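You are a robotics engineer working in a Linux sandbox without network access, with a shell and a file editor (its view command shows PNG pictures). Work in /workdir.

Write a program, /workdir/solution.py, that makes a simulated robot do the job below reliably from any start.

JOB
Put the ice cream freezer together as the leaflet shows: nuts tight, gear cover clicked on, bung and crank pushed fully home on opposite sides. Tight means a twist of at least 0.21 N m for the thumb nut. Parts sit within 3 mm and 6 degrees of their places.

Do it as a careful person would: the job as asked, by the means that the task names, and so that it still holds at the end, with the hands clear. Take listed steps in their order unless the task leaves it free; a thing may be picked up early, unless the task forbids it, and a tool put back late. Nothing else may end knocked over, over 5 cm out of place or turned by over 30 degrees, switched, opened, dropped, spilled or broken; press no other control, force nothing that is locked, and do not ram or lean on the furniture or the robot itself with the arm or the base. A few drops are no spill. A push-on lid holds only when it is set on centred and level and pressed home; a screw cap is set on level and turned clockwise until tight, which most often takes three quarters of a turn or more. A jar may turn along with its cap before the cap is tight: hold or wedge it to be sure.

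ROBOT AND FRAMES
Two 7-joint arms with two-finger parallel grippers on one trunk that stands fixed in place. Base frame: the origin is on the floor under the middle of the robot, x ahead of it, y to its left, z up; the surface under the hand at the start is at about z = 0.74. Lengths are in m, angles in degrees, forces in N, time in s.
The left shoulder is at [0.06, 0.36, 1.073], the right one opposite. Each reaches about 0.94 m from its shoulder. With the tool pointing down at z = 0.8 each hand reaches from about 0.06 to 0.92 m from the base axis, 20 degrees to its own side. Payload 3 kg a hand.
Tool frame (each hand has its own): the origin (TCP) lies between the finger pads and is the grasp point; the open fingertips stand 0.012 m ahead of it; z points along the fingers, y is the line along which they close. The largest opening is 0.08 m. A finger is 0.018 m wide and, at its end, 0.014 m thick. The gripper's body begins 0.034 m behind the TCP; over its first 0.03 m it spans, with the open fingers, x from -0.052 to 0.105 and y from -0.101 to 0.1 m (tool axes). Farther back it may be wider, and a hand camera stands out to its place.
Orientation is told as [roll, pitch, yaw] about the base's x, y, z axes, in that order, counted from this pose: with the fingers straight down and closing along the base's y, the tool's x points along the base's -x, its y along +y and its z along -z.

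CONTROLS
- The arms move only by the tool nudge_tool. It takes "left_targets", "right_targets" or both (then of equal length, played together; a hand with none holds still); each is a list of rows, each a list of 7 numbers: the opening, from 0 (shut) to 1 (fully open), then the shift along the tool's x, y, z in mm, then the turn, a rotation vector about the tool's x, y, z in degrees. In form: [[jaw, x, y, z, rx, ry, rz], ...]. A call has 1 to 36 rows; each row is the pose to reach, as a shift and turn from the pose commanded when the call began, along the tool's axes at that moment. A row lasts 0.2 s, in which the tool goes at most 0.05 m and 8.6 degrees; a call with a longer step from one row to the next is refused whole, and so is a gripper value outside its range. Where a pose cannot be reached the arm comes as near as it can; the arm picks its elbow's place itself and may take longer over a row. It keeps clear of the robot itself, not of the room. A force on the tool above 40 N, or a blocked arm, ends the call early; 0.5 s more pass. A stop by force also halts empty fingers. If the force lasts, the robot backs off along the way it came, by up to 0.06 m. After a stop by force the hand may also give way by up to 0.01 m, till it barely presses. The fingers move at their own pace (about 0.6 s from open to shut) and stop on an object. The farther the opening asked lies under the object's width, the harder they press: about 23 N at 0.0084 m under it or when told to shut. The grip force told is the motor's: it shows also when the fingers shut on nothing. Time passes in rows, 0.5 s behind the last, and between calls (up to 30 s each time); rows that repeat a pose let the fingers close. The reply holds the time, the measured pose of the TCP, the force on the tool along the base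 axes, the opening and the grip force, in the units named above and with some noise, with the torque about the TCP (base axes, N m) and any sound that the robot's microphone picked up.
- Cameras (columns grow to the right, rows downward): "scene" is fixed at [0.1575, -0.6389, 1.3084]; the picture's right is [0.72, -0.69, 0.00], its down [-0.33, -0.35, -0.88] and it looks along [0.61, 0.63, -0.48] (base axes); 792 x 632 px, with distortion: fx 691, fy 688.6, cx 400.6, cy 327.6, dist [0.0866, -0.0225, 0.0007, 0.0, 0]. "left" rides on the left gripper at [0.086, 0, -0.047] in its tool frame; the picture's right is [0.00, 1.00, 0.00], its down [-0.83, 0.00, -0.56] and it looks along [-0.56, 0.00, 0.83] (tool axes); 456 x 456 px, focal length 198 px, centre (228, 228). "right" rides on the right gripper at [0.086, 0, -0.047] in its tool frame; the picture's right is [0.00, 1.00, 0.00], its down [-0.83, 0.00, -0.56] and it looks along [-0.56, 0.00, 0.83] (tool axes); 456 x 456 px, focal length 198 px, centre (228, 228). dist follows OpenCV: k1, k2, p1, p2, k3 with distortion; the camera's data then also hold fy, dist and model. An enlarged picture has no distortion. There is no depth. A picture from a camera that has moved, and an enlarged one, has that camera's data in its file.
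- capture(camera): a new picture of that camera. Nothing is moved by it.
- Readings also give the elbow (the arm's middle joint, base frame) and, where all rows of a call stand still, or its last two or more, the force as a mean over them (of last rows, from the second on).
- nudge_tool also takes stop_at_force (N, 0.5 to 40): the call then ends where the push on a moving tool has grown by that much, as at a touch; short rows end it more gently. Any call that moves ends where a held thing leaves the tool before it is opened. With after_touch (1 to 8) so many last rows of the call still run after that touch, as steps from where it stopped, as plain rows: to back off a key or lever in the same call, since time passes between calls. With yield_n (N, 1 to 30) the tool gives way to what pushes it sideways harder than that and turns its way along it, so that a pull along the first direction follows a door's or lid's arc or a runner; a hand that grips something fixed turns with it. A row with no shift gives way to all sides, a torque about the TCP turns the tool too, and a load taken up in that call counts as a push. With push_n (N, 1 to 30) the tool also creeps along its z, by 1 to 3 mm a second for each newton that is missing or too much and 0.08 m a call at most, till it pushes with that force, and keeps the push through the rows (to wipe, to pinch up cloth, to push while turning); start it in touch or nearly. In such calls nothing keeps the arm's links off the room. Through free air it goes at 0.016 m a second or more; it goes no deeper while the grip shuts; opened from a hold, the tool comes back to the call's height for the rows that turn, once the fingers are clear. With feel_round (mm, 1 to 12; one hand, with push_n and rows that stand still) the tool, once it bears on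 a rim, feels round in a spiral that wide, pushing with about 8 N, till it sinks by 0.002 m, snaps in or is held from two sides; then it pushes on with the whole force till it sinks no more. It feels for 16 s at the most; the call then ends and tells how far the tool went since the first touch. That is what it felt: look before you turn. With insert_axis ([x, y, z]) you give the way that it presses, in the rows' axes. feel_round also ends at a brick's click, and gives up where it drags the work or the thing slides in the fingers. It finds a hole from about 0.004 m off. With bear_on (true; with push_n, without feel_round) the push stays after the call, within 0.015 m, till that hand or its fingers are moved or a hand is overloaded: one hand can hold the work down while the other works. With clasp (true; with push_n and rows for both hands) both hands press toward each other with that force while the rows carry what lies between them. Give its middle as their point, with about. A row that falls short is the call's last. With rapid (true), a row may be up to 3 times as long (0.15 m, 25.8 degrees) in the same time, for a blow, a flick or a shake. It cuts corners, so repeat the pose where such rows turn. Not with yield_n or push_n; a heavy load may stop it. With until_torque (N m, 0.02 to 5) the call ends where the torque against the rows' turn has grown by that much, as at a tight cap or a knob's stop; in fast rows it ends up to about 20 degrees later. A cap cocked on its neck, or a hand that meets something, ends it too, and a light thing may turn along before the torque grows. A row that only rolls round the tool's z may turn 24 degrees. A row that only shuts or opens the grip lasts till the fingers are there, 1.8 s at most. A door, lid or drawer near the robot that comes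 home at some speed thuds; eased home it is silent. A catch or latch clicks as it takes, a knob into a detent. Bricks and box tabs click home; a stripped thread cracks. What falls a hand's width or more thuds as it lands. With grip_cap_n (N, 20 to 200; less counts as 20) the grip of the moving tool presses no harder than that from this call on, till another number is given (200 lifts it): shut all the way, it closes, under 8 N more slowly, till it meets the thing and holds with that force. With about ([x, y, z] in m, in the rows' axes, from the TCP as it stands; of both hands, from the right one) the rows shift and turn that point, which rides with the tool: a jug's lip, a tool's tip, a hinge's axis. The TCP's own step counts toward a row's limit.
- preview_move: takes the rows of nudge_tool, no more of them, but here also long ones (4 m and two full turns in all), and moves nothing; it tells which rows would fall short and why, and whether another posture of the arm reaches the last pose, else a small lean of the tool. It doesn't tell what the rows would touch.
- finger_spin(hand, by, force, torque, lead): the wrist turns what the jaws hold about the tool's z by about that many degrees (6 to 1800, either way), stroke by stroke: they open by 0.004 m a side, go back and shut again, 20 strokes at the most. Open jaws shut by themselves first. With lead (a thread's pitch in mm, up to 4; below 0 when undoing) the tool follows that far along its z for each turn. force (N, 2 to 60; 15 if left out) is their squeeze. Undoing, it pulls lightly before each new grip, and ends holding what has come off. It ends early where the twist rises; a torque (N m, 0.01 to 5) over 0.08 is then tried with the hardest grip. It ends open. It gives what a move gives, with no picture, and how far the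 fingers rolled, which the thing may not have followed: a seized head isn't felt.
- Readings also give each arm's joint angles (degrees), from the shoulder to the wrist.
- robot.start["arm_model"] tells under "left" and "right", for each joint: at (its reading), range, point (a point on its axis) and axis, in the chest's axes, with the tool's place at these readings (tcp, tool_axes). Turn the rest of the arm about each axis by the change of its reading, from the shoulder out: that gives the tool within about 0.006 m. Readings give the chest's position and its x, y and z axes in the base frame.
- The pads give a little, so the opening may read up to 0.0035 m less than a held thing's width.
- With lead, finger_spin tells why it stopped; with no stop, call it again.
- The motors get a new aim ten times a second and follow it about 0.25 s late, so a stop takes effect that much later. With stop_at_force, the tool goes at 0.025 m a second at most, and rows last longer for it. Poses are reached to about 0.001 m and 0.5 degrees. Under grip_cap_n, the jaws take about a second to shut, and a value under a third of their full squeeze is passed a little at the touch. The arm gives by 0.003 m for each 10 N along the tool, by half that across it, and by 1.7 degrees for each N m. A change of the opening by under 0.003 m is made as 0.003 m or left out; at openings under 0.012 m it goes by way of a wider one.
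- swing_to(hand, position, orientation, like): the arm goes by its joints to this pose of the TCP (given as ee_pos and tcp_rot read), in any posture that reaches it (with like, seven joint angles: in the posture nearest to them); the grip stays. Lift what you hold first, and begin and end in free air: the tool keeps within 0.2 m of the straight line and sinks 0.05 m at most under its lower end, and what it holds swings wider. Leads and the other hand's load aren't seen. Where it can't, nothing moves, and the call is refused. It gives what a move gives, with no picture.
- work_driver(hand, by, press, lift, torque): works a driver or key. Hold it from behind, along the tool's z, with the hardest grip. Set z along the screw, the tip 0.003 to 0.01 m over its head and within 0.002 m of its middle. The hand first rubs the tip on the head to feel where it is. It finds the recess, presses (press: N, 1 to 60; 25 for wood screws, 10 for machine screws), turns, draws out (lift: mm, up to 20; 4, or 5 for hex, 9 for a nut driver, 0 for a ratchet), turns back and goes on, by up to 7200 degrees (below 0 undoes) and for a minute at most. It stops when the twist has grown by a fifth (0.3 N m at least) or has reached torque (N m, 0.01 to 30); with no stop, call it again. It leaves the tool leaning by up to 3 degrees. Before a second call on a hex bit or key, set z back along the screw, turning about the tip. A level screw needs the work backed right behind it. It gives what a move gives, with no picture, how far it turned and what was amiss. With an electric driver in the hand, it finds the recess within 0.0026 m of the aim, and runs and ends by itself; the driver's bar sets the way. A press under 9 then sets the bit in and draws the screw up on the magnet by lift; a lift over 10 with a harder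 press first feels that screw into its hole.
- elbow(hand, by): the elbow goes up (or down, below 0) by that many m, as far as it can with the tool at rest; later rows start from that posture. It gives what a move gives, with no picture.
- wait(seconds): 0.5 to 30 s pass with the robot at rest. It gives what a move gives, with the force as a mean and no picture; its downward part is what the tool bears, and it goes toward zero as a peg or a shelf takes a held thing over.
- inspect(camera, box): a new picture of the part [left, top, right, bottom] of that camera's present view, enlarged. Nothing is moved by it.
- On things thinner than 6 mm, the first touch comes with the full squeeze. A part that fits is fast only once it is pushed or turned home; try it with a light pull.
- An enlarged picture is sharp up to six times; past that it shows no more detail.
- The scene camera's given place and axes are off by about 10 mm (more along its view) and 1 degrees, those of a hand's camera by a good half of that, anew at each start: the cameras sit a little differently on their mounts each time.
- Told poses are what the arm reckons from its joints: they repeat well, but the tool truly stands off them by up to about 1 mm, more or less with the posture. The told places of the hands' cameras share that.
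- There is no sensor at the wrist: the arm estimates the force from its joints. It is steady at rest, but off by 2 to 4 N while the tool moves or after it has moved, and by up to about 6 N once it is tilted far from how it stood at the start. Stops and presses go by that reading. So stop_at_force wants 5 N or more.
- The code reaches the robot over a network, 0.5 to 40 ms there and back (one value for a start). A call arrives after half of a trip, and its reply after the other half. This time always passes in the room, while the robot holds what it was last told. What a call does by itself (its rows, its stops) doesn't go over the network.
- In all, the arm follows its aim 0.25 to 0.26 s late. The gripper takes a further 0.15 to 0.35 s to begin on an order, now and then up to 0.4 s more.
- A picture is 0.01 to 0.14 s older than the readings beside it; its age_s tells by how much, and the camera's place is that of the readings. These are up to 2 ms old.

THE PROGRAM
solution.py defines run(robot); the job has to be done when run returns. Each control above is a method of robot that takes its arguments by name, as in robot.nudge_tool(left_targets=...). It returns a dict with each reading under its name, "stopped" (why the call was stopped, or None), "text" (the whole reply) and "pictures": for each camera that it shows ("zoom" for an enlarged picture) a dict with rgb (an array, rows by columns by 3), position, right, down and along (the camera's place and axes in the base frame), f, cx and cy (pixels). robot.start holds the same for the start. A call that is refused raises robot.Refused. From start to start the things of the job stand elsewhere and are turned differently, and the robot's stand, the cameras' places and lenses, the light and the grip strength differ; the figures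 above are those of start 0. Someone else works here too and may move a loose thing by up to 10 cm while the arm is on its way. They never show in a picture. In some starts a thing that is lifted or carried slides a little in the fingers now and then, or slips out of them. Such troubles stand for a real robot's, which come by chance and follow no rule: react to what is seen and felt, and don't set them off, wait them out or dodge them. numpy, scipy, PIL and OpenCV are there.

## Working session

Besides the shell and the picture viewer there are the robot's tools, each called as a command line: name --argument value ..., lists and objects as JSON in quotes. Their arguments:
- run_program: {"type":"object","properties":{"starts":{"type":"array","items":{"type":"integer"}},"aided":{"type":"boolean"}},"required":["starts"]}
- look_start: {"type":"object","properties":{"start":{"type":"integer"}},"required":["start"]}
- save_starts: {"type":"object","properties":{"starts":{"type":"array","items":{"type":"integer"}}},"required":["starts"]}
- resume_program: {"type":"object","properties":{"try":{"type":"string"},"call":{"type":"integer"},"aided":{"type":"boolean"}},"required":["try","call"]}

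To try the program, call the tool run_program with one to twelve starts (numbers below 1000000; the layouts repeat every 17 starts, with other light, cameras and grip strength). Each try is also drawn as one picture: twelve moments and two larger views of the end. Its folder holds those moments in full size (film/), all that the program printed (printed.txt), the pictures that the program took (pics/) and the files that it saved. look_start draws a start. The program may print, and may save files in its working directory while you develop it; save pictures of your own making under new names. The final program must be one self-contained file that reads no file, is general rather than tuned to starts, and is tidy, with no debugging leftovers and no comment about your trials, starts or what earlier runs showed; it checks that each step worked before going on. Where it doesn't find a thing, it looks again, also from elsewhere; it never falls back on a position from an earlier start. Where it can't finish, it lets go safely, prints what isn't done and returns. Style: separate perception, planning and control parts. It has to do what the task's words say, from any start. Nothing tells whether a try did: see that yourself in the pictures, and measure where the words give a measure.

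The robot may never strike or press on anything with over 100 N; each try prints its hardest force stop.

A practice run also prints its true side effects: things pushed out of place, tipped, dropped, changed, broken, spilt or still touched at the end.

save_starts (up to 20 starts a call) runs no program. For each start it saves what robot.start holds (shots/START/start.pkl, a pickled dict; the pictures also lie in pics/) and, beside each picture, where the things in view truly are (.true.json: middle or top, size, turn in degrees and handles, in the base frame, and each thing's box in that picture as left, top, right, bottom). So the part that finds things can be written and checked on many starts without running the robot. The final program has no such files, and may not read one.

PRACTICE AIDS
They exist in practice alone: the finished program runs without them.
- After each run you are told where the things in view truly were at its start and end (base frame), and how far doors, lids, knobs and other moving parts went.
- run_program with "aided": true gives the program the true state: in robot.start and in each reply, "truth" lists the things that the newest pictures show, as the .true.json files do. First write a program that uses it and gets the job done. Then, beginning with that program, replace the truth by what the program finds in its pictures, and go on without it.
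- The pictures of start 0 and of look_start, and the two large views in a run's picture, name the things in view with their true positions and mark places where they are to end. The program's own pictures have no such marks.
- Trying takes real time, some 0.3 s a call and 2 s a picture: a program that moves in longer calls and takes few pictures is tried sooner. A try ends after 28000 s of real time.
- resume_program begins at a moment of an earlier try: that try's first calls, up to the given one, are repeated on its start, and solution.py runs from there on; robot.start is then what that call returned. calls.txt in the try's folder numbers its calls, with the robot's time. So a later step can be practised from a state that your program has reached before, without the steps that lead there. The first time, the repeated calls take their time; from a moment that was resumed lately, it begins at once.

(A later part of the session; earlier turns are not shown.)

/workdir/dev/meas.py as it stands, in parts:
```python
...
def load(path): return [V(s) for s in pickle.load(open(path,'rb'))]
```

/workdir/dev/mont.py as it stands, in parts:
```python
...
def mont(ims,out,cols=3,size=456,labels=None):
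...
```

```bash
cd /workdir; cat dev/p2_parts.py dev/load.py dev/base0.py dev/m5.py dev/mont.py
```

```text
# ----------------------------------------------------------------------------
# The parts, each in its own frame: z up from its foot, x toward the crank side
# ----------------------------------------------------------------------------

STUD_SPAN, STUD_TOP, LUG_TOP, RIM_TOP = 105.0, 199.0, 177.0, 165.0
SPOUT_END, SPOUT_HEIGHT = 110.0, 107.0
SOCKET_END, SOCKET_HEIGHT, FRAME_PLATE = 108.0, 22.0, 10.0


def square(half, z):
    return [(half, half, z), (-half, half, z), (-half, -half, z), (half, -half, z)]


def tub_shape():
    s = Shape()
    s.lathe([(0, 0), (79, 0), (90.5, RIM_TOP), (79.5, RIM_TOP), (68, 14), (0, 14)], "wood")
    corners = np.radians(11.25 + 22.5 * np.arange(16))
    for radius, z, count in ((92, RIM_TOP, 4), (80, RIM_TOP, 4), (80, 0, 2)):
        s.loop([(radius * np.cos(a), radius * np.sin(a), z) for a in corners], count, "body")
    for angle in (90, -90, 0):
        lug = turn(Z, angle)
        s.box((84, -15, RIM_TOP), (116, 15, LUG_TOP), "green", lug)
        s.box((88, -10, 130), (99, 10, RIM_TOP), "green", lug)
        s.loop([(84.3, -14.6, 176.5), (115.6, -14.6, 176.5), (115.6, 14.6, 176.5), (84.3, 14.6, 176.5)], 5, "lug", lug)
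        if angle:
            stud = lug @ shift(STUD_SPAN * MM)
            s.lathe([(3, LUG_TOP), (3, STUD_TOP), (0, STUD_TOP)], "steel", stud)
            s.outline((2.9, LUG_TOP + 1), (2.9, STUD_TOP - 1), 10, "stud", stud)
            s.ring(2.5, STUD_TOP, 10, "stud", stud)
    spout = shift(z=SPOUT_HEIGHT * MM) @ turn(Y, -90)
    s.lathe([(10.3, 85), (10.3, SPOUT_END), (6, SPOUT_END), (6, 85)], "brass", spout)
    s.outline((10.3, 90), (10.3, SPOUT_END), 8, "spout", spout)
    s.ring(10.3, SPOUT_END, 24, "spout", spout)
    s.lathe([(58, 14), (58, 32), (55, 32), (47, 14)], "steel")
    s.ring(58.3, 32, 24, "well")
    s.ring(54.9, 32, 24, "well")
    return s


def bung_shape():
    s = Shape()
    peg = shift(z=10 * MM) @ ALONG_X
    s.box((-18, -10, 0), (0, 10, 20), "wood")
    s.lathe([(6, 0), (6, 16), (4.3, 18.8), (0, 18.8)], "wood", peg)
    s.outline((6, 0), (6, 16), 8, "", peg)
    s.ring(4.3, 18.8, 14, "", peg)
    for j in (9.4, -9.4):
        for k in (9.4, -9.4):
            s.line((-18, j, 10 + k), (0, j, 10 + k), 5)
        for x in (-17.6, -0.6):
            s.line((x, j, 0), (x, j, 20), 5)
            s.line((x, -10, 10 + j), (x, 10, 10 + j), 5)
    return s


def can_shape():
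    s = Shape()
    s.lathe([(0, 0), (46, 0), (46, 140), (44.4, 140)], "mirror")
    s.lathe([(44.4, 140), (44.4, 3), (0, 3)], "dark")
    s.ring(44.4, 140, 64, "rim")
    s.ring(46, 140, 32, "rim")
    s.outline((46, 5), (46, 140), 12, "wall")
    return s


def dasher_shape():
    s = Shape()
    s.lathe([(0, 0), (4.5, 0), (4.5, 170), (0, 170)], "mirror")
    s.box((-3.45, -3.45, 170), (3.45, 3.45, 194), "mirror")
    s.outline((4.5, 115), (4.5, 170), 12, "shaft")
    for a, b in zip(square(3.45, 170), square(3.45, 192)):
        s.line(a, b, 6, "tip")
    s.loop(square(3.45, 192), 3, "tip")
    s.loop(square(1.5, 194), 2, "tip")
    for angle in (0, 90, 180, 270):
        wing, wooden = turn(Z, angle), angle % 180 == 90
        half = 2.5 if wooden else 1.6
        s.box((33, -half, 22), (40.5, half, 111), "wood" if wooden else "mirror", wing)
        for z in (22, 63, 104):
            s.box((4, -1.6, z), (33, 1.6, z + 7), "mirror", wing)
        for j in (1, -1):
            s.line((6, j * 1.6, 111), (33, j * 1.6, 111), 6, "wing", wing)
            s.line((40.5, j * half, 24), (40.5, j * half, 111), 10, "wing", wing)
    return s


def block_shape():
    s = Shape()
    s.box((-45, -45, 0), (45, 45, 21), "wood")
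    s.loop(square(45, 21), 14)
    s.loop(square(45, 0), 8)
    return s


def lid_shape():
    s = Shape()
    s.lathe([(5.3, 0), (51.5, 0), (51.5, 10), (49.2, 12), (15, 12), (15, 28), (5.3, 28), (5.3, 0)], "steel")
    s.ring(49.2, 12, 56)
    s.ring(15, 28, 24)
    s.ring(15, 12, 24)
    s.ring(5.3, 28, 24)
    s.outline((15, 12), (15, 28), 4)
    return s


def frame_shape():
    s = Shape()
    plate, end, top = FRAME_PLATE, SOCKET_END, 31
    s.lathe([(5.8, 0), (37.8, 0), (37.8, 21.5), (33.6, 21.5), (33.6, plate), (5.8, plate), (5.8, 0)], "green")
    for radius, z, count in ((37.8, 21.5, 40), (33.6, 21.5, 40), (33.6, plate, 30), (5.8, plate, 20), (37.8, 0, 30)):
        s.ring(radius, z, count, "hub")
    for k in (1, -1):
        s.box((-14, min(k * 35, k * 118), 0), (14, max(k * 35, k * 118), plate), "green")
        for z in (0, plate):
            s.line((-14, k * 118, z), (14, k * 118, z), 6, "arm")
            for j in (14, -14):
                s.line((j, k * 38, z), (j, k * 118, z), 12, "arm")
        s.ring(3.5, plate, 14, "arm", shift(y=k * STUD_SPAN * MM))
        s.line((41, k * 9.2, top), (end, k * 9.2, top), 12, "socket")
        s.line((38, k * 11, 0), (end, k * 11, 0), 12, "socket")
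        s.line((end, k * 9.2, plate), (end, k * 9.2, top), 5, "socket")
    s.box((36, -11, 0), (end, 11, 12), "green")
    s.box((41, -9.2, 12), (end, 9.2, top), "green")
    for x in (41, end):
        s.line((x, -9.2, top), (x, 9.2, top), 6, "socket")
    return s


def nut_shape():
    s = Shape()
    s.lathe([(3.2, 0), (9, 0), (9, 4), (13.7, 4), (13.7, 14), (13, 15), (3.2, 15), (3.2, 0)], "brass")
    s.ring(13.1, 15, 32)
    s.ring(3.2, 15, 24)
    return s


def gear_shape():
    s = Shape()
    s.lathe([(0, 0), (28.5, 0), (28.5, 2), (19.2, 6.6), (0, 6.6)], "brass")
    s.box((-9.6, -9.6, 6), (9.6, 9.6, 22), "brass")
    s.loop(square(9.6, 22), 7)
    s.loop(square(3.85, 22), 6)
    s.ring(19.2, 6.6, 24)
    s.ring(28, 1.5, 24)
    for a, b in zip(square(9.6, 8), square(9.6, 22)):
        s.line(a, b, 4)
    return s


def cover_shape():
    s = Shape()
    s.lathe([(0, 0), (33, 0), (33, 5), (37.5, 5), (37.5, 12), (33, 20), (12, 28), (12, 42), (0, 42)], "green")
    s.ring(37.5, 12, 48)
    s.ring(33, 20, 32)
    s.ring(11.8, 41, 24)
    return s


def crank_shape():
    """The shank points along -x from the hub's face and the arm hangs along -z."""
    s = Shape()
    s.box((-39.5, -4, -4), (0, 4, 4), "steel")
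    for j in (4, -4):
        s.line((-39.5, j, -4), (-39.5, j, 4), 3, "shank")
        s.line((-39.5, -4, j), (-39.5, 4, j), 3, "shank")
        for k in (4, -4):
            s.line((-39.5, j, k), (0, j, k), 8, "shank")
    s.lathe([(0, 0), (12, 0), (12, 26), (0, 26)], "green", ALONG_X)
    s.outline((12, 1), (12, 25), 6, "hub", ALONG_X)
    s.ring(11.5, 0, 20, "hub", ALONG_X)
    s.ring(11.5, 26, 20, "hub", ALONG_X)
    s.box((19, -7, -80), (25, 7, -10), "green")
    for x, y in itertools.product((19, 25), (7, -7)):
        s.line((x, y, -14), (x, y, -60), 8, "arm")
    handle = shift(z=-73 * MM) @ ALONG_X
    profile = [(0, 25), (7, 25), (11, 33), (11, 88), (7.5, 95), (0, 95)]
    s.lathe(profile, "red", handle)
    for a, b, count in zip(profile[1:4], profile[2:5], (3, 12, 3)):
        s.outline(a, b, count, "handle", handle)
    s.ring(7.5, 95, 14, "handle", handle)
    return s


def hand_shape(gap):
    """A hand in its tool frame, with the fingers this far apart."""
    s = Shape()
    half = gap / MM / 2
    for side in (turn(Z, 0), turn(Z, 180)):
        s.box((-9, half, -8), (9, half + 14, 12), "finger", side)
        s.box((-10, half + 4, -20), (10, half + 21, -8), "finger", side)
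        s.box((-11, half + 4, -34), (11, half + 27, -20), "finger", side)
    s.box((-22, -103, -110), (22, 104, -34), "body")
    s.box((-32, -80, -108), (32, 80, -44), "body")
    s.box((-53, -25, -81), (-30, 25, -42), "body")
    s.box((72, -15, -83), (112, 15, -46), "camera")
    s.box((25, -6, -98), (80, 6, -70), "camera")
    s.box((-32, -95, -152), (32, 100, -108), "body")
    s.lathe([(0, -290), (47, -290), (47, -105), (0, -105)], "body")
    return s
import glob,os
D=os.path.dirname(os.path.abspath(__file__))
for _f in sorted(glob.glob(D+'/p[0-9]_*.py')): exec(compile(open(_f).read(),_f,'exec'))
import numpy as np, pickle, time
from scipy.spatial.transform import Rotation as Rot
R0 = np.diag([-1.0, 1.0, -1.0])
def rpy(r,p,y): return Rot.from_euler('xyz',[r,p,y],degrees=True).as_matrix()@R0
def to_rpy(R): return Rot.from_matrix(R@R0).as_euler('xyz',degrees=True)
CAM_P=np.array([0.086,0,-0.047]); CAM_A=np.array([-0.562,0,0.827])
VERB=False
class Bot:
    def __init__(s,robot):
        s.r=robot; s.last=robot.start; s.jaw={'left':1.0,'right':1.0}; s.shots=[]
    def pose(s,h):
        return np.array(s.last[h+'_ee_pos']), rpy(*s.last[h+'_tcp_rot'])
    def rows(s,h,p,R,step=0.04,turn=7.5,jaw=None):
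        p0,Ra=s.pose(h)
        d=Ra.T@(np.array(p)-p0); rv=Rot.from_matrix(Ra.T@R).as_rotvec(degrees=True)
        n=int(max(1,np.ceil(np.linalg.norm(d)/step),np.ceil(np.linalg.norm(rv)/turn)))
        j=s.jaw[h] if jaw is None else jaw
        s.jaw[h]=j
        return [[j]+list(d*1000*k/n)+list(rv*k/n) for k in range(1,n+1)]
    def go(s,h,p,R,step=0.04,turn=7.5,jaw=None,**kw):
        while True:
            rows=s.rows(h,p,R,step,turn,jaw)
            s.last=s.r.nudge_tool(**{h+'_targets':rows[:36]},**kw)
            if len(rows)<=36 or s.last['stopped']: break
        q,Q=s.pose(h)
        if VERB: print("go",h,np.round(p,4),np.round(to_rpy(R),1),'err',np.round((q-p)*1000,1),np.round(Rot.from_matrix(Q@R.T).as_rotvec(degrees=True),2),s.last['stopped'],s.last[h+'_contact_force'],s.last[h+'_joint angles'])
        return s.last
    def zoom(s,h,point,radius,tag):
        p,R=s.pose(h)
        c=p+R@CAM_P; al=R@CAM_A; ri=R[:,1]; dn=np.cross(al,ri)
        v=np.array(point)-c; z=v@al
        u=228+197.8*(v@ri)/z; w=228+197.8*(v@dn)/z; r=min(228,max(38,197.8*radius/z))
        u=np.clip(u,r,456-r); w=np.clip(w,r,456-r)
        t=time.time()
        a=s.r.inspect(camera=h,box=[int(u-r),int(w-r),int(u+r),int(w+r)])
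        s.keep(tag,h,a['pictures']['zoom'])
    def keep(s,tag,h,pic):
        s.shots.append(dict(tag=tag,hand=h,pic=pic,read={k:v for k,v in s.last.items() if k not in('pictures',)}))
    def save(s): pickle.dump(s.shots,open('shots.pkl','wb'))
def aim(point,dist,yaw,pitch=0):
    R=rpy(0,pitch,yaw)
    return np.array(point)-dist*(R@CAM_A)-R@CAM_P,R
from meas import *
from load import *
import meas
SH=dict(tub=tub_shape(),bung=bung_shape(),can=can_shape(),dasher=dasher_shape(),block=block_shape(),lid=lid_shape(),frame=frame_shape(),nut=nut_shape(),gear=gear_shape(),cover=cover_shape(),crank=crank_shape())
def true_pose(t):
    n=t['name'].split()[-1]; x,y,z=t['centre']
    T=flat(x,y,t['foot_top_z'][0],t['yaw'])
    if n=='frame': T=T@shift(-.035)
    if n=='tub': T=T@shift(-.003)
    if n=='crank': T=flat(x,y,.752,t['yaw'])@turn(X,90)@shift(-.028,0,.036)
    return n,T
import pickle, sys, numpy as np
from PIL import Image, ImageDraw
def mont(ims,out,cols=3,size=456,labels=None):
    rows=(len(ims)+cols-1)//cols
    W=Image.new('RGB',(size*cols,size*rows))
    for i,a in enumerate(ims):
        im=Image.fromarray(a) if isinstance(a,np.ndarray) else a
        k=size/max(im.size); im=im.resize((int(im.size[0]*k),int(im.size[1]*k)),Image.LANCZOS)
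        if labels: ImageDraw.Draw(im).text((3,3),str(labels[i]),fill=(255,255,0))
        W.paste(im,(size*(i%cols),size*(i//cols)))
    W.save(out)
if __name__=='__main__':
    S=pickle.load(open(sys.argv[1],'rb'))
    idx=[int(x) for x in sys.argv[3].split(',')] if ',' in sys.argv[3] else range(*map(int,sys.argv[3].split(':')))
    idx=[i for i in idx if i<len(S)]
    mont([S[i]['pic']['rgb'] for i in idx],sys.argv[2],cols=int(sys.argv[4]) if len(sys.argv)>4 else 3,size=int(sys.argv[5]) if len(sys.argv)>5 else 456,labels=[f"{i} {S[i]['tag']}" for i in idx])
    print(len(S))
```

View /workdir/start0/pics/000_scene.png

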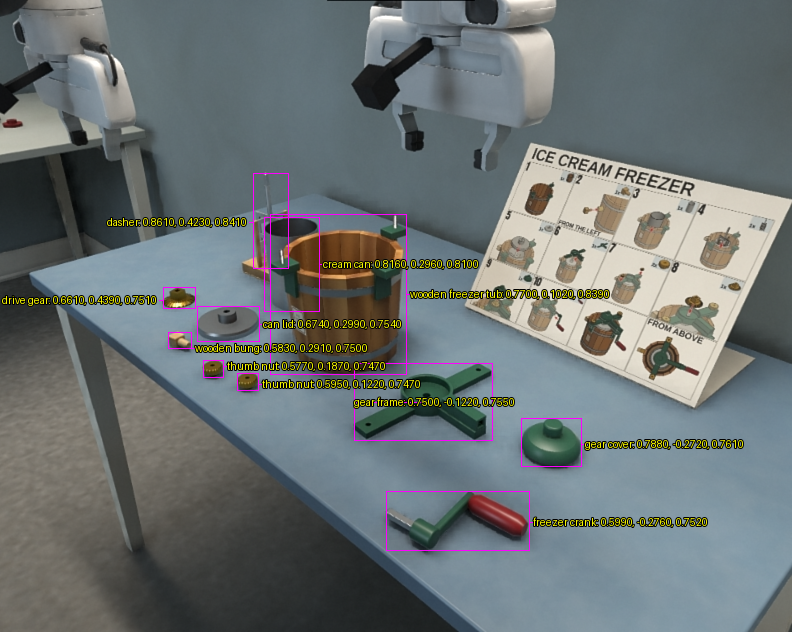

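```bash
cd /workdir; cat dev/meas.py; ls runs/004_start0 runs/007_start0; python3 - <<'E'
import pickle
S=pickle.load(open('runs/004_start0/shots.pkl','rb'))
for i,s in enumerate(S): print(i,s['tag'],s['hand'],round(s['pic']['f']))
S=pickle.load(open('runs/007_start0/shots.pkl','rb'))
for t in S[0]['all']: print(t)
E
```

```text
import pickle, sys, json
from shapes_par import *
from mont import mont
from scipy.ndimage import map_coordinates
class V:
    def __init__(s,shot):
        p=shot['pic']; s.rgb=p['rgb']; s.f=p['f']; s.cx=p['cx']; s.cy=p['cy']; s.hand=shot['hand']; s.tag=shot['tag']
        R=np.c_[p['right'],p['down'],p['along']]; s.T=pose(p['position'],Rotation.from_matrix(R).as_matrix())
        s.im=cv2.GaussianBlur(np.sqrt(s.rgb.astype(np.float32)+4)*16,(0,0),0.8); s.read=shot['read']
    def cam(s,M): return s.T@twist(M[s.hand][:6])
    def proj(s,C,P,k=0):
        c=apply(inverse(C),P); return c[:,:2]/c[:,2:]*s.f*(1+k)+[s.cx-.5,s.cy-.5], c[:,2]
def measure(v,M,shape,T,rng,search=0):
    C=v.cam(M); eye=apply(inverse(T),C[:3,3]); P,Tn,_=shape.edges(eye)
    uv,z=v.proj(C,apply(T,P)); t=v.proj(C,apply(T,P+1e-4*Tn))[0]-uv; t=unit(t); n=np.c_[-t[:,1],t[:,0]]
    ok=(~shape.hides(P,eye))&(uv.min(1)>4)&(uv[:,0]<v.rgb.shape[1]-5)&(uv[:,1]<v.rgb.shape[0]-5)&(z>0.02)
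    idx=np.where(ok)[0]
    if not len(idx): return None
    px=v.f/np.median(z[idx]); R=int(max(3,rng*px))+1; r0=R; S=int(search*px); R+=int(S*1.42)
    o=np.arange(-R,R+1); prof=0
    for a in (-2,-1,0,1,2):
        g=(uv[idx,None]+o[None,:,None]*n[idx,None]+a*t[idx,None]).astype(np.float32)
        prof=prof+cv2.remap(v.im,g[...,0],g[...,1],cv2.INTER_LINEAR,borderMode=cv2.BORDER_REPLICATE)/5
    g=np.linalg.norm(prof[:,2:]-prof[:,:-2],axis=2)/2; o=o[1:-1]
    pk=np.zeros_like(g,bool); pk[:,1:-1]=(g[:,1:-1]>g[:,:-2])&(g[:,1:-1]>=g[:,2:])
    c=np.zeros(len(idx))
    if S:
        st=max(1,S//20); a=np.arange(-S,S+1,st); sh=np.array(np.meshgrid(a,a)).reshape(2,-1).T
        from scipy.ndimage import maximum_filter1d
        gg=maximum_filter1d(np.minimum(g,12)**.7,int(max(1,0.7*MM*px))*2+1,axis=1)
        k=np.clip(np.round(sh@n[idx].T-o[0]).astype(int),0,len(o)-1); best=sh[gg[np.arange(len(idx))[None],k].sum(1).argmax()]; c=n[idx]@best
    sc=np.where(pk&(g>2.0)&(abs(o[None]-c[:,None])<r0),np.sqrt(g)*np.exp(-.5*((o[None]-c[:,None])/(0.6*r0))**2),0); k=np.clip(sc.argmax(1),1,len(o)-2); i=np.arange(len(idx)); good=sc.max(1)>0
    d=o[k]+0.5*(g[i,k-1]-g[i,k+1])/(g[i,k-1]-2*g[i,k]+g[i,k+1]-1e-9)
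    idx=idx[good]; return idx,(uv[idx]+d[good,None]*n[idx]),n[idx],px
def fit(jobs,M,sched,free_cam=True,free_shape=True,verbose=True):
    # jobs: dict(name,views,T,q,dof,fix)
    for rng in sched:
        search=0
        if isinstance(rng,tuple): search,rng=rng
        obs=[[(v,measure(v,M,PAR[j['name']][0](j['q']),j['T'],rng,search)) for v in j['views']] for j in jobs]
        obs=[[(v,o) for v,o in ob if o is not None] for ob in obs]
        def res(j,ob,M,T,q):
            sh=PAR[j['name']][0](q); out=[]
            for v,(idx,u,n,px) in ob:
                C=v.cam(M); P=sh.edges(apply(inverse(T),C[:3,3]))[0][idx]
                out.append(((v.proj(C,apply(T,P),M[v.hand][6])[0]-u)*n).sum(1)/px/MM)
            return np.concatenate(out)
        for it in range(2):
            hands=list(M); nc=7*len(hands); cols=[]; n=nc
            for j in jobs:
                keys=[k for k in j['q'] if k not in j.get('fix',())] if free_shape else []
                cols.append((n,keys)); n+=len(j['dof'])+len(keys)
            H=np.zeros((n,n)); b=np.zeros(n); stats=[]
            for j,ob,(c0,keys) in zip(jobs,obs,cols):
                r=res(j,ob,M,j['T'],j['q']); J=np.zeros((len(r),n))
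                if free_cam:
                    for hi,h in enumerate(hands):
                        if not any(v.hand==h for v,_ in ob): continue
                        for k in range(6):
                            M2={a:x.copy() for a,x in M.items()}; M2[h][k]+=1e-5; J[:,7*hi+k]=(res(j,ob,M2,j['T'],j['q'])-r)/1e-5
                def step(T,e): return pose(T[:3,3])@twist(e)@pose(axes=T[:3,:3])
                for a,k in enumerate(j['dof']):
                    e=np.zeros(6); e[k]=1e-5; J[:,c0+a]=(res(j,ob,M,step(j['T'],e),j['q'])-r)/1e-5
                    H[c0+a,c0+a]+=1/0.02**2
                for a,k in enumerate(keys):
                    q=dict(j['q']); q[k]+=.01; cc=c0+len(j['dof'])+a; J[:,cc]=(res(j,ob,M,j['T'],q)-r)/.01; H[cc,cc]+=1/1.5**2
                s=max(0.25,rng/MM/3,search/MM/2*(it==0),search/MM/5); w=1/(1+(r/s)**2)**2/0.3**2/5
                H+=J.T@(J*w[:,None]); b-=J.T@(w*r); stats.append((j['name'],len(r),round(float(np.median(abs(r))),2)))
            for hi,h in enumerate(hands):
                pr=1/np.array([.005]*3+[.01]*3+[1e-3])**2; sl=slice(7*hi,7*hi+7); H[sl,sl]+=np.diag(pr)
                if free_cam: b[sl]-=pr*M[h]
            d=np.linalg.solve(H,b)
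            for hi,h in enumerate(hands): M[h]=M[h]+d[7*hi:7*hi+7]
            for j,(c0,keys) in zip(jobs,cols):
                e=np.zeros(6); e[j['dof']]=d[c0:c0+len(j['dof'])]; j['T']=step(j['T'],e)
                for a,k in enumerate(keys): j['q'][k]+=d[c0+len(j['dof'])+a]
    if verbose:
        print(stats); print({h:(np.round(m[:3]/MM,2),np.round(np.degrees(m[3:6]),2)) for h,m in M.items()})
        for j in jobs: print(j['name'],np.round(j['T'][:3,3],4),round(heading(j['T']),2),{k:round(float(x),2) for k,x in j['q'].items()})
def draw(v,M,j,k=2):
    sh=PAR[j['name']][0](j['q']); C=v.cam(M); eye=apply(inverse(j['T']),C[:3,3]); P=sh.edges(eye)[0]; P=P[~sh.hides(P,eye)]
    im=cv2.resize(v.rgb,None,fx=k,fy=k,interpolation=cv2.INTER_CUBIC)
    for u in v.proj(C,apply(j['T'],P))[0]:
        if abs(u).max()<5000: cv2.circle(im,tuple(int(x) for x in ((u+.5)*k-.5)*16),32,(255,0,255),-1,cv2.LINE_AA,4)
    return im
def load(path): return [V(s) for s in pickle.load(open(path,'rb'))]
runs/004_start0:
calls.txt
film
film.png
pics
printed.txt
shots.pkl
solution.py

runs/007_start0:
calls.txt
film
film.png
pics
printed.txt
shots.pkl
solution.py
0 crank right 594
1 crank right 594
2 crank right 590
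3 cover right 1002
4 cover right 1002
5 cover right 1014
6 frame right 490
7 frame right 1187
8 frame right 1187
9 frame right 488
10 frame right 1187
11 frame right 1142
12 frame right 490
13 frame right 1187
14 frame right 1187
15 nut left 1187
16 nut left 1187
17 nut left 1187
18 bung left 1187
19 bung left 1187
20 bung left 1187
21 lid left 1061
22 lid left 1074
23 lid left 1061
24 gear left 1142
25 gear left 1142
26 gear left 1142
27 dasher left 622
28 dasher left 1187
29 dasher left 1187
30 dasher left 622
31 dasher left 1187
32 dasher left 1187
33 dasher left 618
34 dasher left 1187
35 dasher left 1187
36 can left 683
37 can left 1187
38 can left 678
39 can left 1187
40 can left 673
41 can left 1187
42 tub left 456
43 tub left 1187
44 tub left 1187
45 tub left 456
46 tub left 1187
47 tub left 1187
48 tub left 444
49 tub left 1187
50 tub left 1187
{'name': 'wooden freezer tub', 'centre': [0.77, 0.102, 0.839], 'size': [0.226, 0.232, 0.199], 'yaw': -94.0, 'tilt': 0, 'foot_top_z': [0.74, 0.939]}
{'name': 'cream can', 'centre': [0.816, 0.296, 0.81], 'size': [0.092, 0.092, 0.14], 'yaw': -102.0, 'tilt': 0, 'foot_top_z': [0.74, 0.88]}
{'name': 'dasher', 'centre': [0.861, 0.423, 0.841], 'size': [0.081, 0.081, 0.194], 'yaw': -85.0, 'tilt': 0, 'foot_top_z': [0.744, 0.938]}
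{'name': 'can lid', 'centre': [0.674, 0.299, 0.754], 'size': [0.103, 0.103, 0.028], 'yaw': -87.0, 'tilt': 0, 'foot_top_z': [0.74, 0.768]}
{'name': 'gear frame', 'centre': [0.75, -0.122, 0.755], 'size': [0.144, 0.236, 0.031], 'yaw': -95.0, 'tilt': 0, 'foot_top_z': [0.74, 0.771]}
{'name': 'drive gear', 'centre': [0.661, 0.439, 0.751], 'size': [0.058, 0.058, 0.022], 'yaw': -73.0, 'tilt': 0, 'foot_top_z': [0.74, 0.762]}
{'name': 'freezer crank', 'centre': [0.599, -0.276, 0.752], 'size': [0.134, 0.024, 0.096], 'yaw': -83.0, 'tilt': 90, 'foot_top_z': [0.74, 0.764]}
{'name': 'wooden bung', 'centre': [0.583, 0.291, 0.75], 'size': [0.037, 0.02, 0.02], 'yaw': -81.0, 'tilt': 0, 'foot_top_z': [0.74, 0.76]}
{'name': 'gear cover', 'centre': [0.788, -0.272, 0.761], 'size': [0.075, 0.075, 0.042], 'yaw': 33.0, 'tilt': 0, 'foot_top_z': [0.74, 0.782]}
{'name': 'thumb nut', 'centre': [0.577, 0.187, 0.747], 'size': [0.028, 0.028, 0.015], 'yaw': 31.0, 'tilt': 0, 'foot_top_z': [0.74, 0.755]}
{'name': 'thumb nut', 'centre': [0.595, 0.122, 0.747], 'size': [0.028, 0.028, 0.015], 'yaw': -29.0, 'tilt': 0, 'foot_top_z': [0.74, 0.755]}
{'name': 'dasher block', 'centre': [0.861, 0.423, 0.751], 'size': [0.09, 0.09, 0.022], 'yaw': -85.0, 'tilt': 0, 'foot_top_z': [0.74, 0.762]}
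```

```bash
cd /workdir/dev; python3 mont.py ../runs/004_start0/shots.pkl /tmp/a.png 0,1,3,4,6,7,8,10,11,13,15,16,18,19,21,22,24,25,27,28 5 380; python3 mont.py ../runs/004_start0/shots.pkl /tmp/b.png 29,30,31,32,36,37,38,42,43,44,45,46,47,48,49 5 380; ls ../pics ../runs/001_start0/pics ../runs/003_start0/pics
```

```text
51
51
../pics:
lay_a.png
lay_b.png
m1.png
m2.png
m3.png

../runs/001_start0/pics:
000_left.json
000_left.png
000_right.json
000_right.png
000_scene.json
000_scene.png
001_zoom.json
001_zoom.png
002_zoom.json
002_zoom.png
003_zoom.json
003_zoom.png
004_zoom.json
004_zoom.png
005_zoom.json
005_zoom.png
006_zoom.json
006_zoom.png
007_zoom.json
007_zoom.png
008_zoom.json
008_zoom.png
009_zoom.json
009_zoom.png
010_zoom.json
010_zoom.png
011_zoom.json
011_zoom.png

../runs/003_start0/pics:
000_left.json
000_left.png
000_right.json
000_right.png
000_scene.json
000_scene.png
003_zoom.json
003_zoom.png
```

View /tmp/a.png

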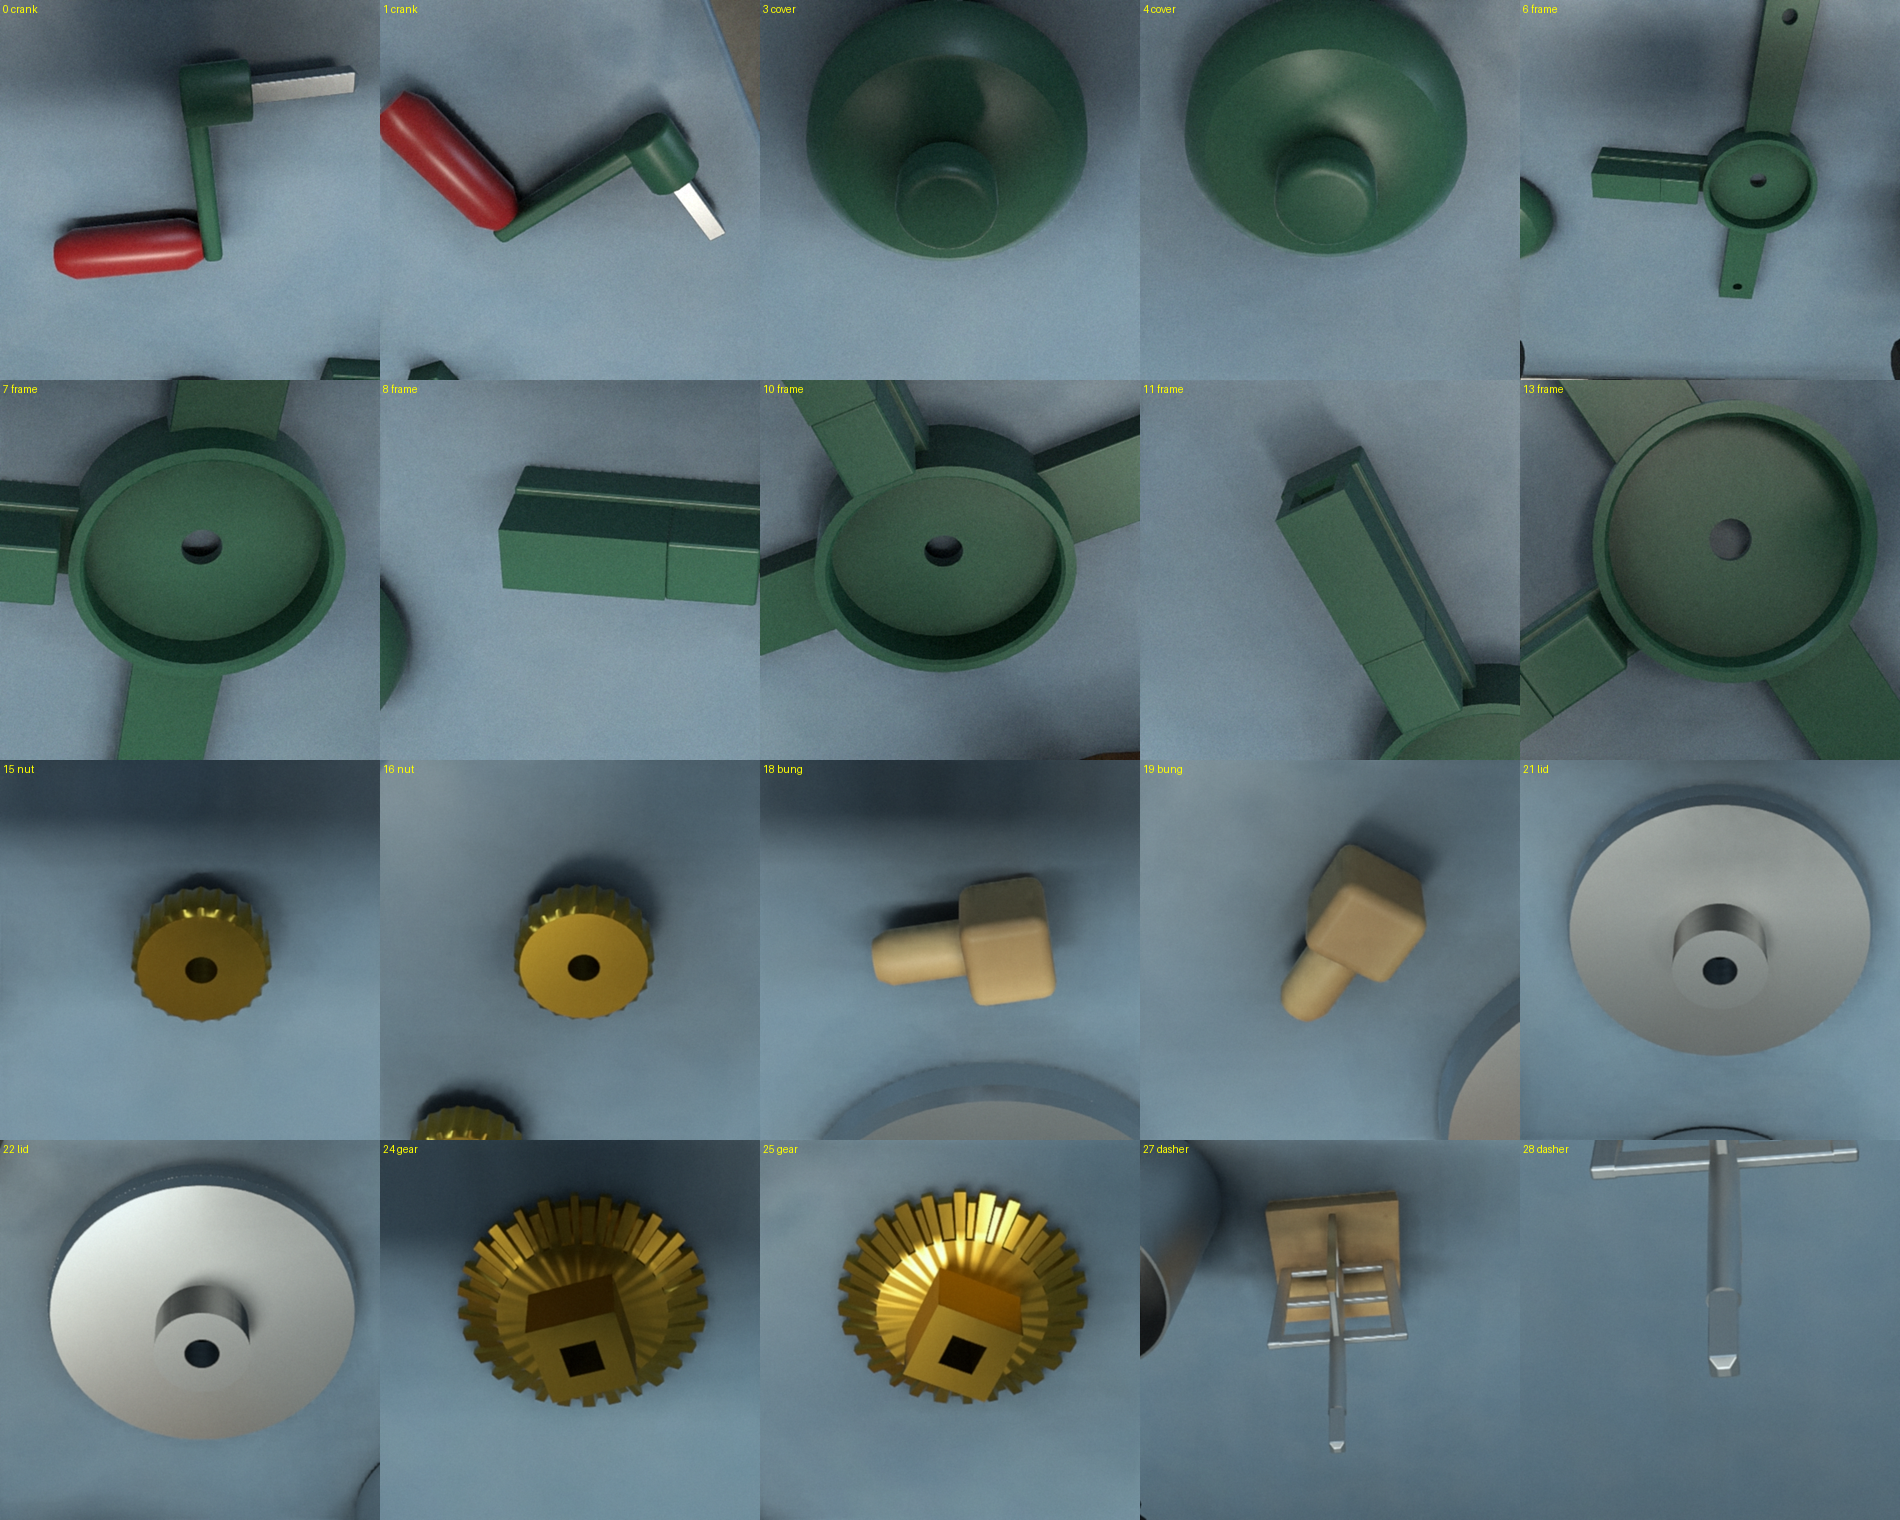

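View /tmp/b.png

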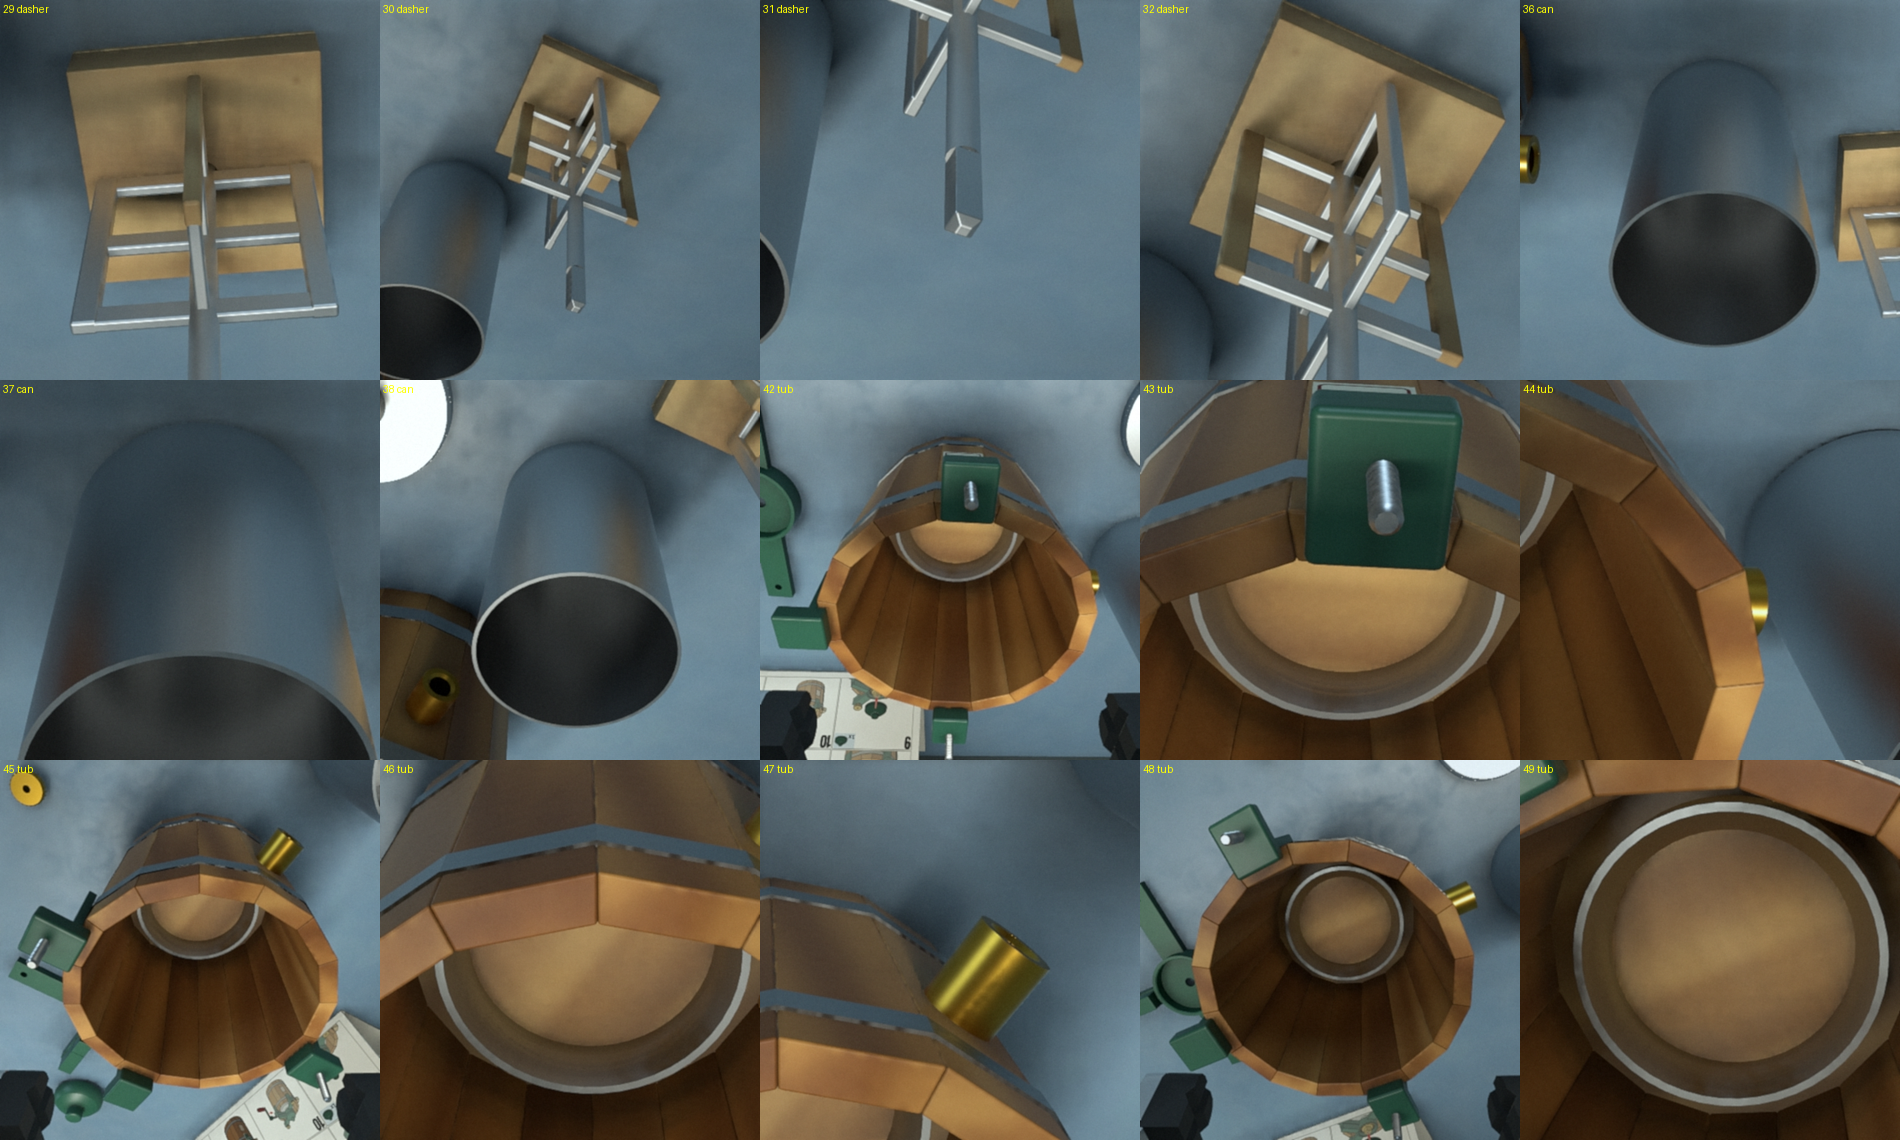

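```bash
cd /workdir/dev; cat e4.py; python3 - <<'E'
import pickle,glob,numpy as np
from mont import mont
ims=[];lab=[]
for st in (6,9,13):
    S=pickle.load(open(f'../runs/007_start{st}/shots.pkl','rb'))
    if st==6:
        for i,s in enumerate(S): print(i,s['tag'],s['hand'],round(s['pic']['f']),np.round(s['pic']['along'],3),round(s['pic']['cx']),round(s['pic']['cy']))
    print([ (t['name'].split()[-1],t['size']) for t in S[0]['all']][:4])
    w=[s for s in S if s['tag']=='wide']
    ims+=[s['pic']['rgb'] for s in w]; lab+=[f"{st} {s['hand']}" for s in w]
mont(ims,'/tmp/a.png',6,320,lab)
E
```

```text
def run(robot):
    b=Bot(robot)
    views={'left':[([0.60,0.42,1.12],0,0),([0.66,0.30,1.12],-70,0),([0.66,0.12,1.12],45,10)],
           'right':[([0.62,-0.32,1.12],0,0),([0.66,-0.17,1.12],70,0),([0.62,-0.02,1.12],-45,10)]}
    park={'left':[0.45,0.42,1.12],'right':[0.45,-0.42,1.12]}
    b.go('right',park['right'],rpy(0,0,0))
    T={}
    for h in ('left','right'):
        for p,yaw,pitch in views[h]:
            b.go(h,p,rpy(0,pitch,yaw)); robot.wait(seconds=0.5)
            a=robot.capture(camera=h); b.keep('wide',h,a['pictures'][h])
            for t in a['truth']: T[t['name']+str(t['centre']) if 'nut' in t['name'] else t['name']]=t
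            a=robot.inspect(camera=h,box=[78,40,378,340]); b.keep('mid',h,a['pictures']['zoom'])
            b.zoom(h,T['wooden freezer tub']['centre'],0.16,'tub')
            n='can lid' if h=='left' else 'gear frame'
            if n in T: b.zoom(h,T[n]['centre'],0.07 if h=='left' else 0.13,n)
        b.go(h,park[h],rpy(0,0,0))
    b.shots[0]['all']=list(T.values())
    b.save()
0 wide left 198 [ 0.561 -0.002 -0.828] 228 228
1 mid left 301 [ 0.561 -0.002 -0.828] 228 286
2 tub left 590 [ 0.561 -0.002 -0.828] 680 197
3 can lid left 1187 [ 0.561 -0.002 -0.828] 552 486
4 wide left 198 [ 0.19  -0.53  -0.826] 228 228
5 mid left 301 [ 0.19  -0.53  -0.826] 228 286
6 tub left 644 [ 0.19  -0.53  -0.826] 192 114
7 can lid left 1187 [ 0.19  -0.53  -0.826] 168 702
8 wide left 198 [ 0.291  0.294 -0.91 ] 228 228
9 mid left 301 [ 0.291  0.294 -0.91 ] 228 286
10 tub left 518 [ 0.291  0.294 -0.91 ] 372 265
11 can lid left 1187 [ 0.291  0.294 -0.91 ] -42 174
12 wide right 198 [ 0.562 -0.001 -0.827] 228 228
13 mid right 301 [ 0.562 -0.001 -0.827] 228 286
14 tub right 571 [ 0.562 -0.001 -0.827] -202 219
15 gear frame right 835 [ 0.562 -0.001 -0.827] -70 287
16 wide right 198 [ 0.193  0.532 -0.824] 228 228
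17 mid right 301 [ 0.193  0.532 -0.824] 228 286
18 tub right 673 [ 0.193  0.532 -0.824] 245 66
19 gear frame right 739 [ 0.193  0.532 -0.824] 407 426
20 wide right 198 [ 0.288 -0.292 -0.912] 228 228
21 mid right 301 [ 0.288 -0.292 -0.912] 228 286
22 tub right 501 [ 0.288 -0.292 -0.912] -25 295
23 gear frame right 876 [ 0.288 -0.292 -0.912] 195 93
[('tub', [0.226, 0.232, 0.199]), ('can', [0.092, 0.092, 0.14]), ('dasher', [0.081, 0.081, 0.194]), ('lid', [0.103, 0.103, 0.028])]
[('tub', [0.226, 0.232, 0.199]), ('can', [0.092, 0.092, 0.14]), ('dasher', [0.081, 0.081, 0.194]), ('lid', [0.103, 0.103, 0.028])]
[('tub', [0.226, 0.232, 0.199]), ('can', [0.092, 0.092, 0.14]), ('dasher', [0.081, 0.081, 0.194]), ('lid', [0.103, 0.103, 0.028])]
```

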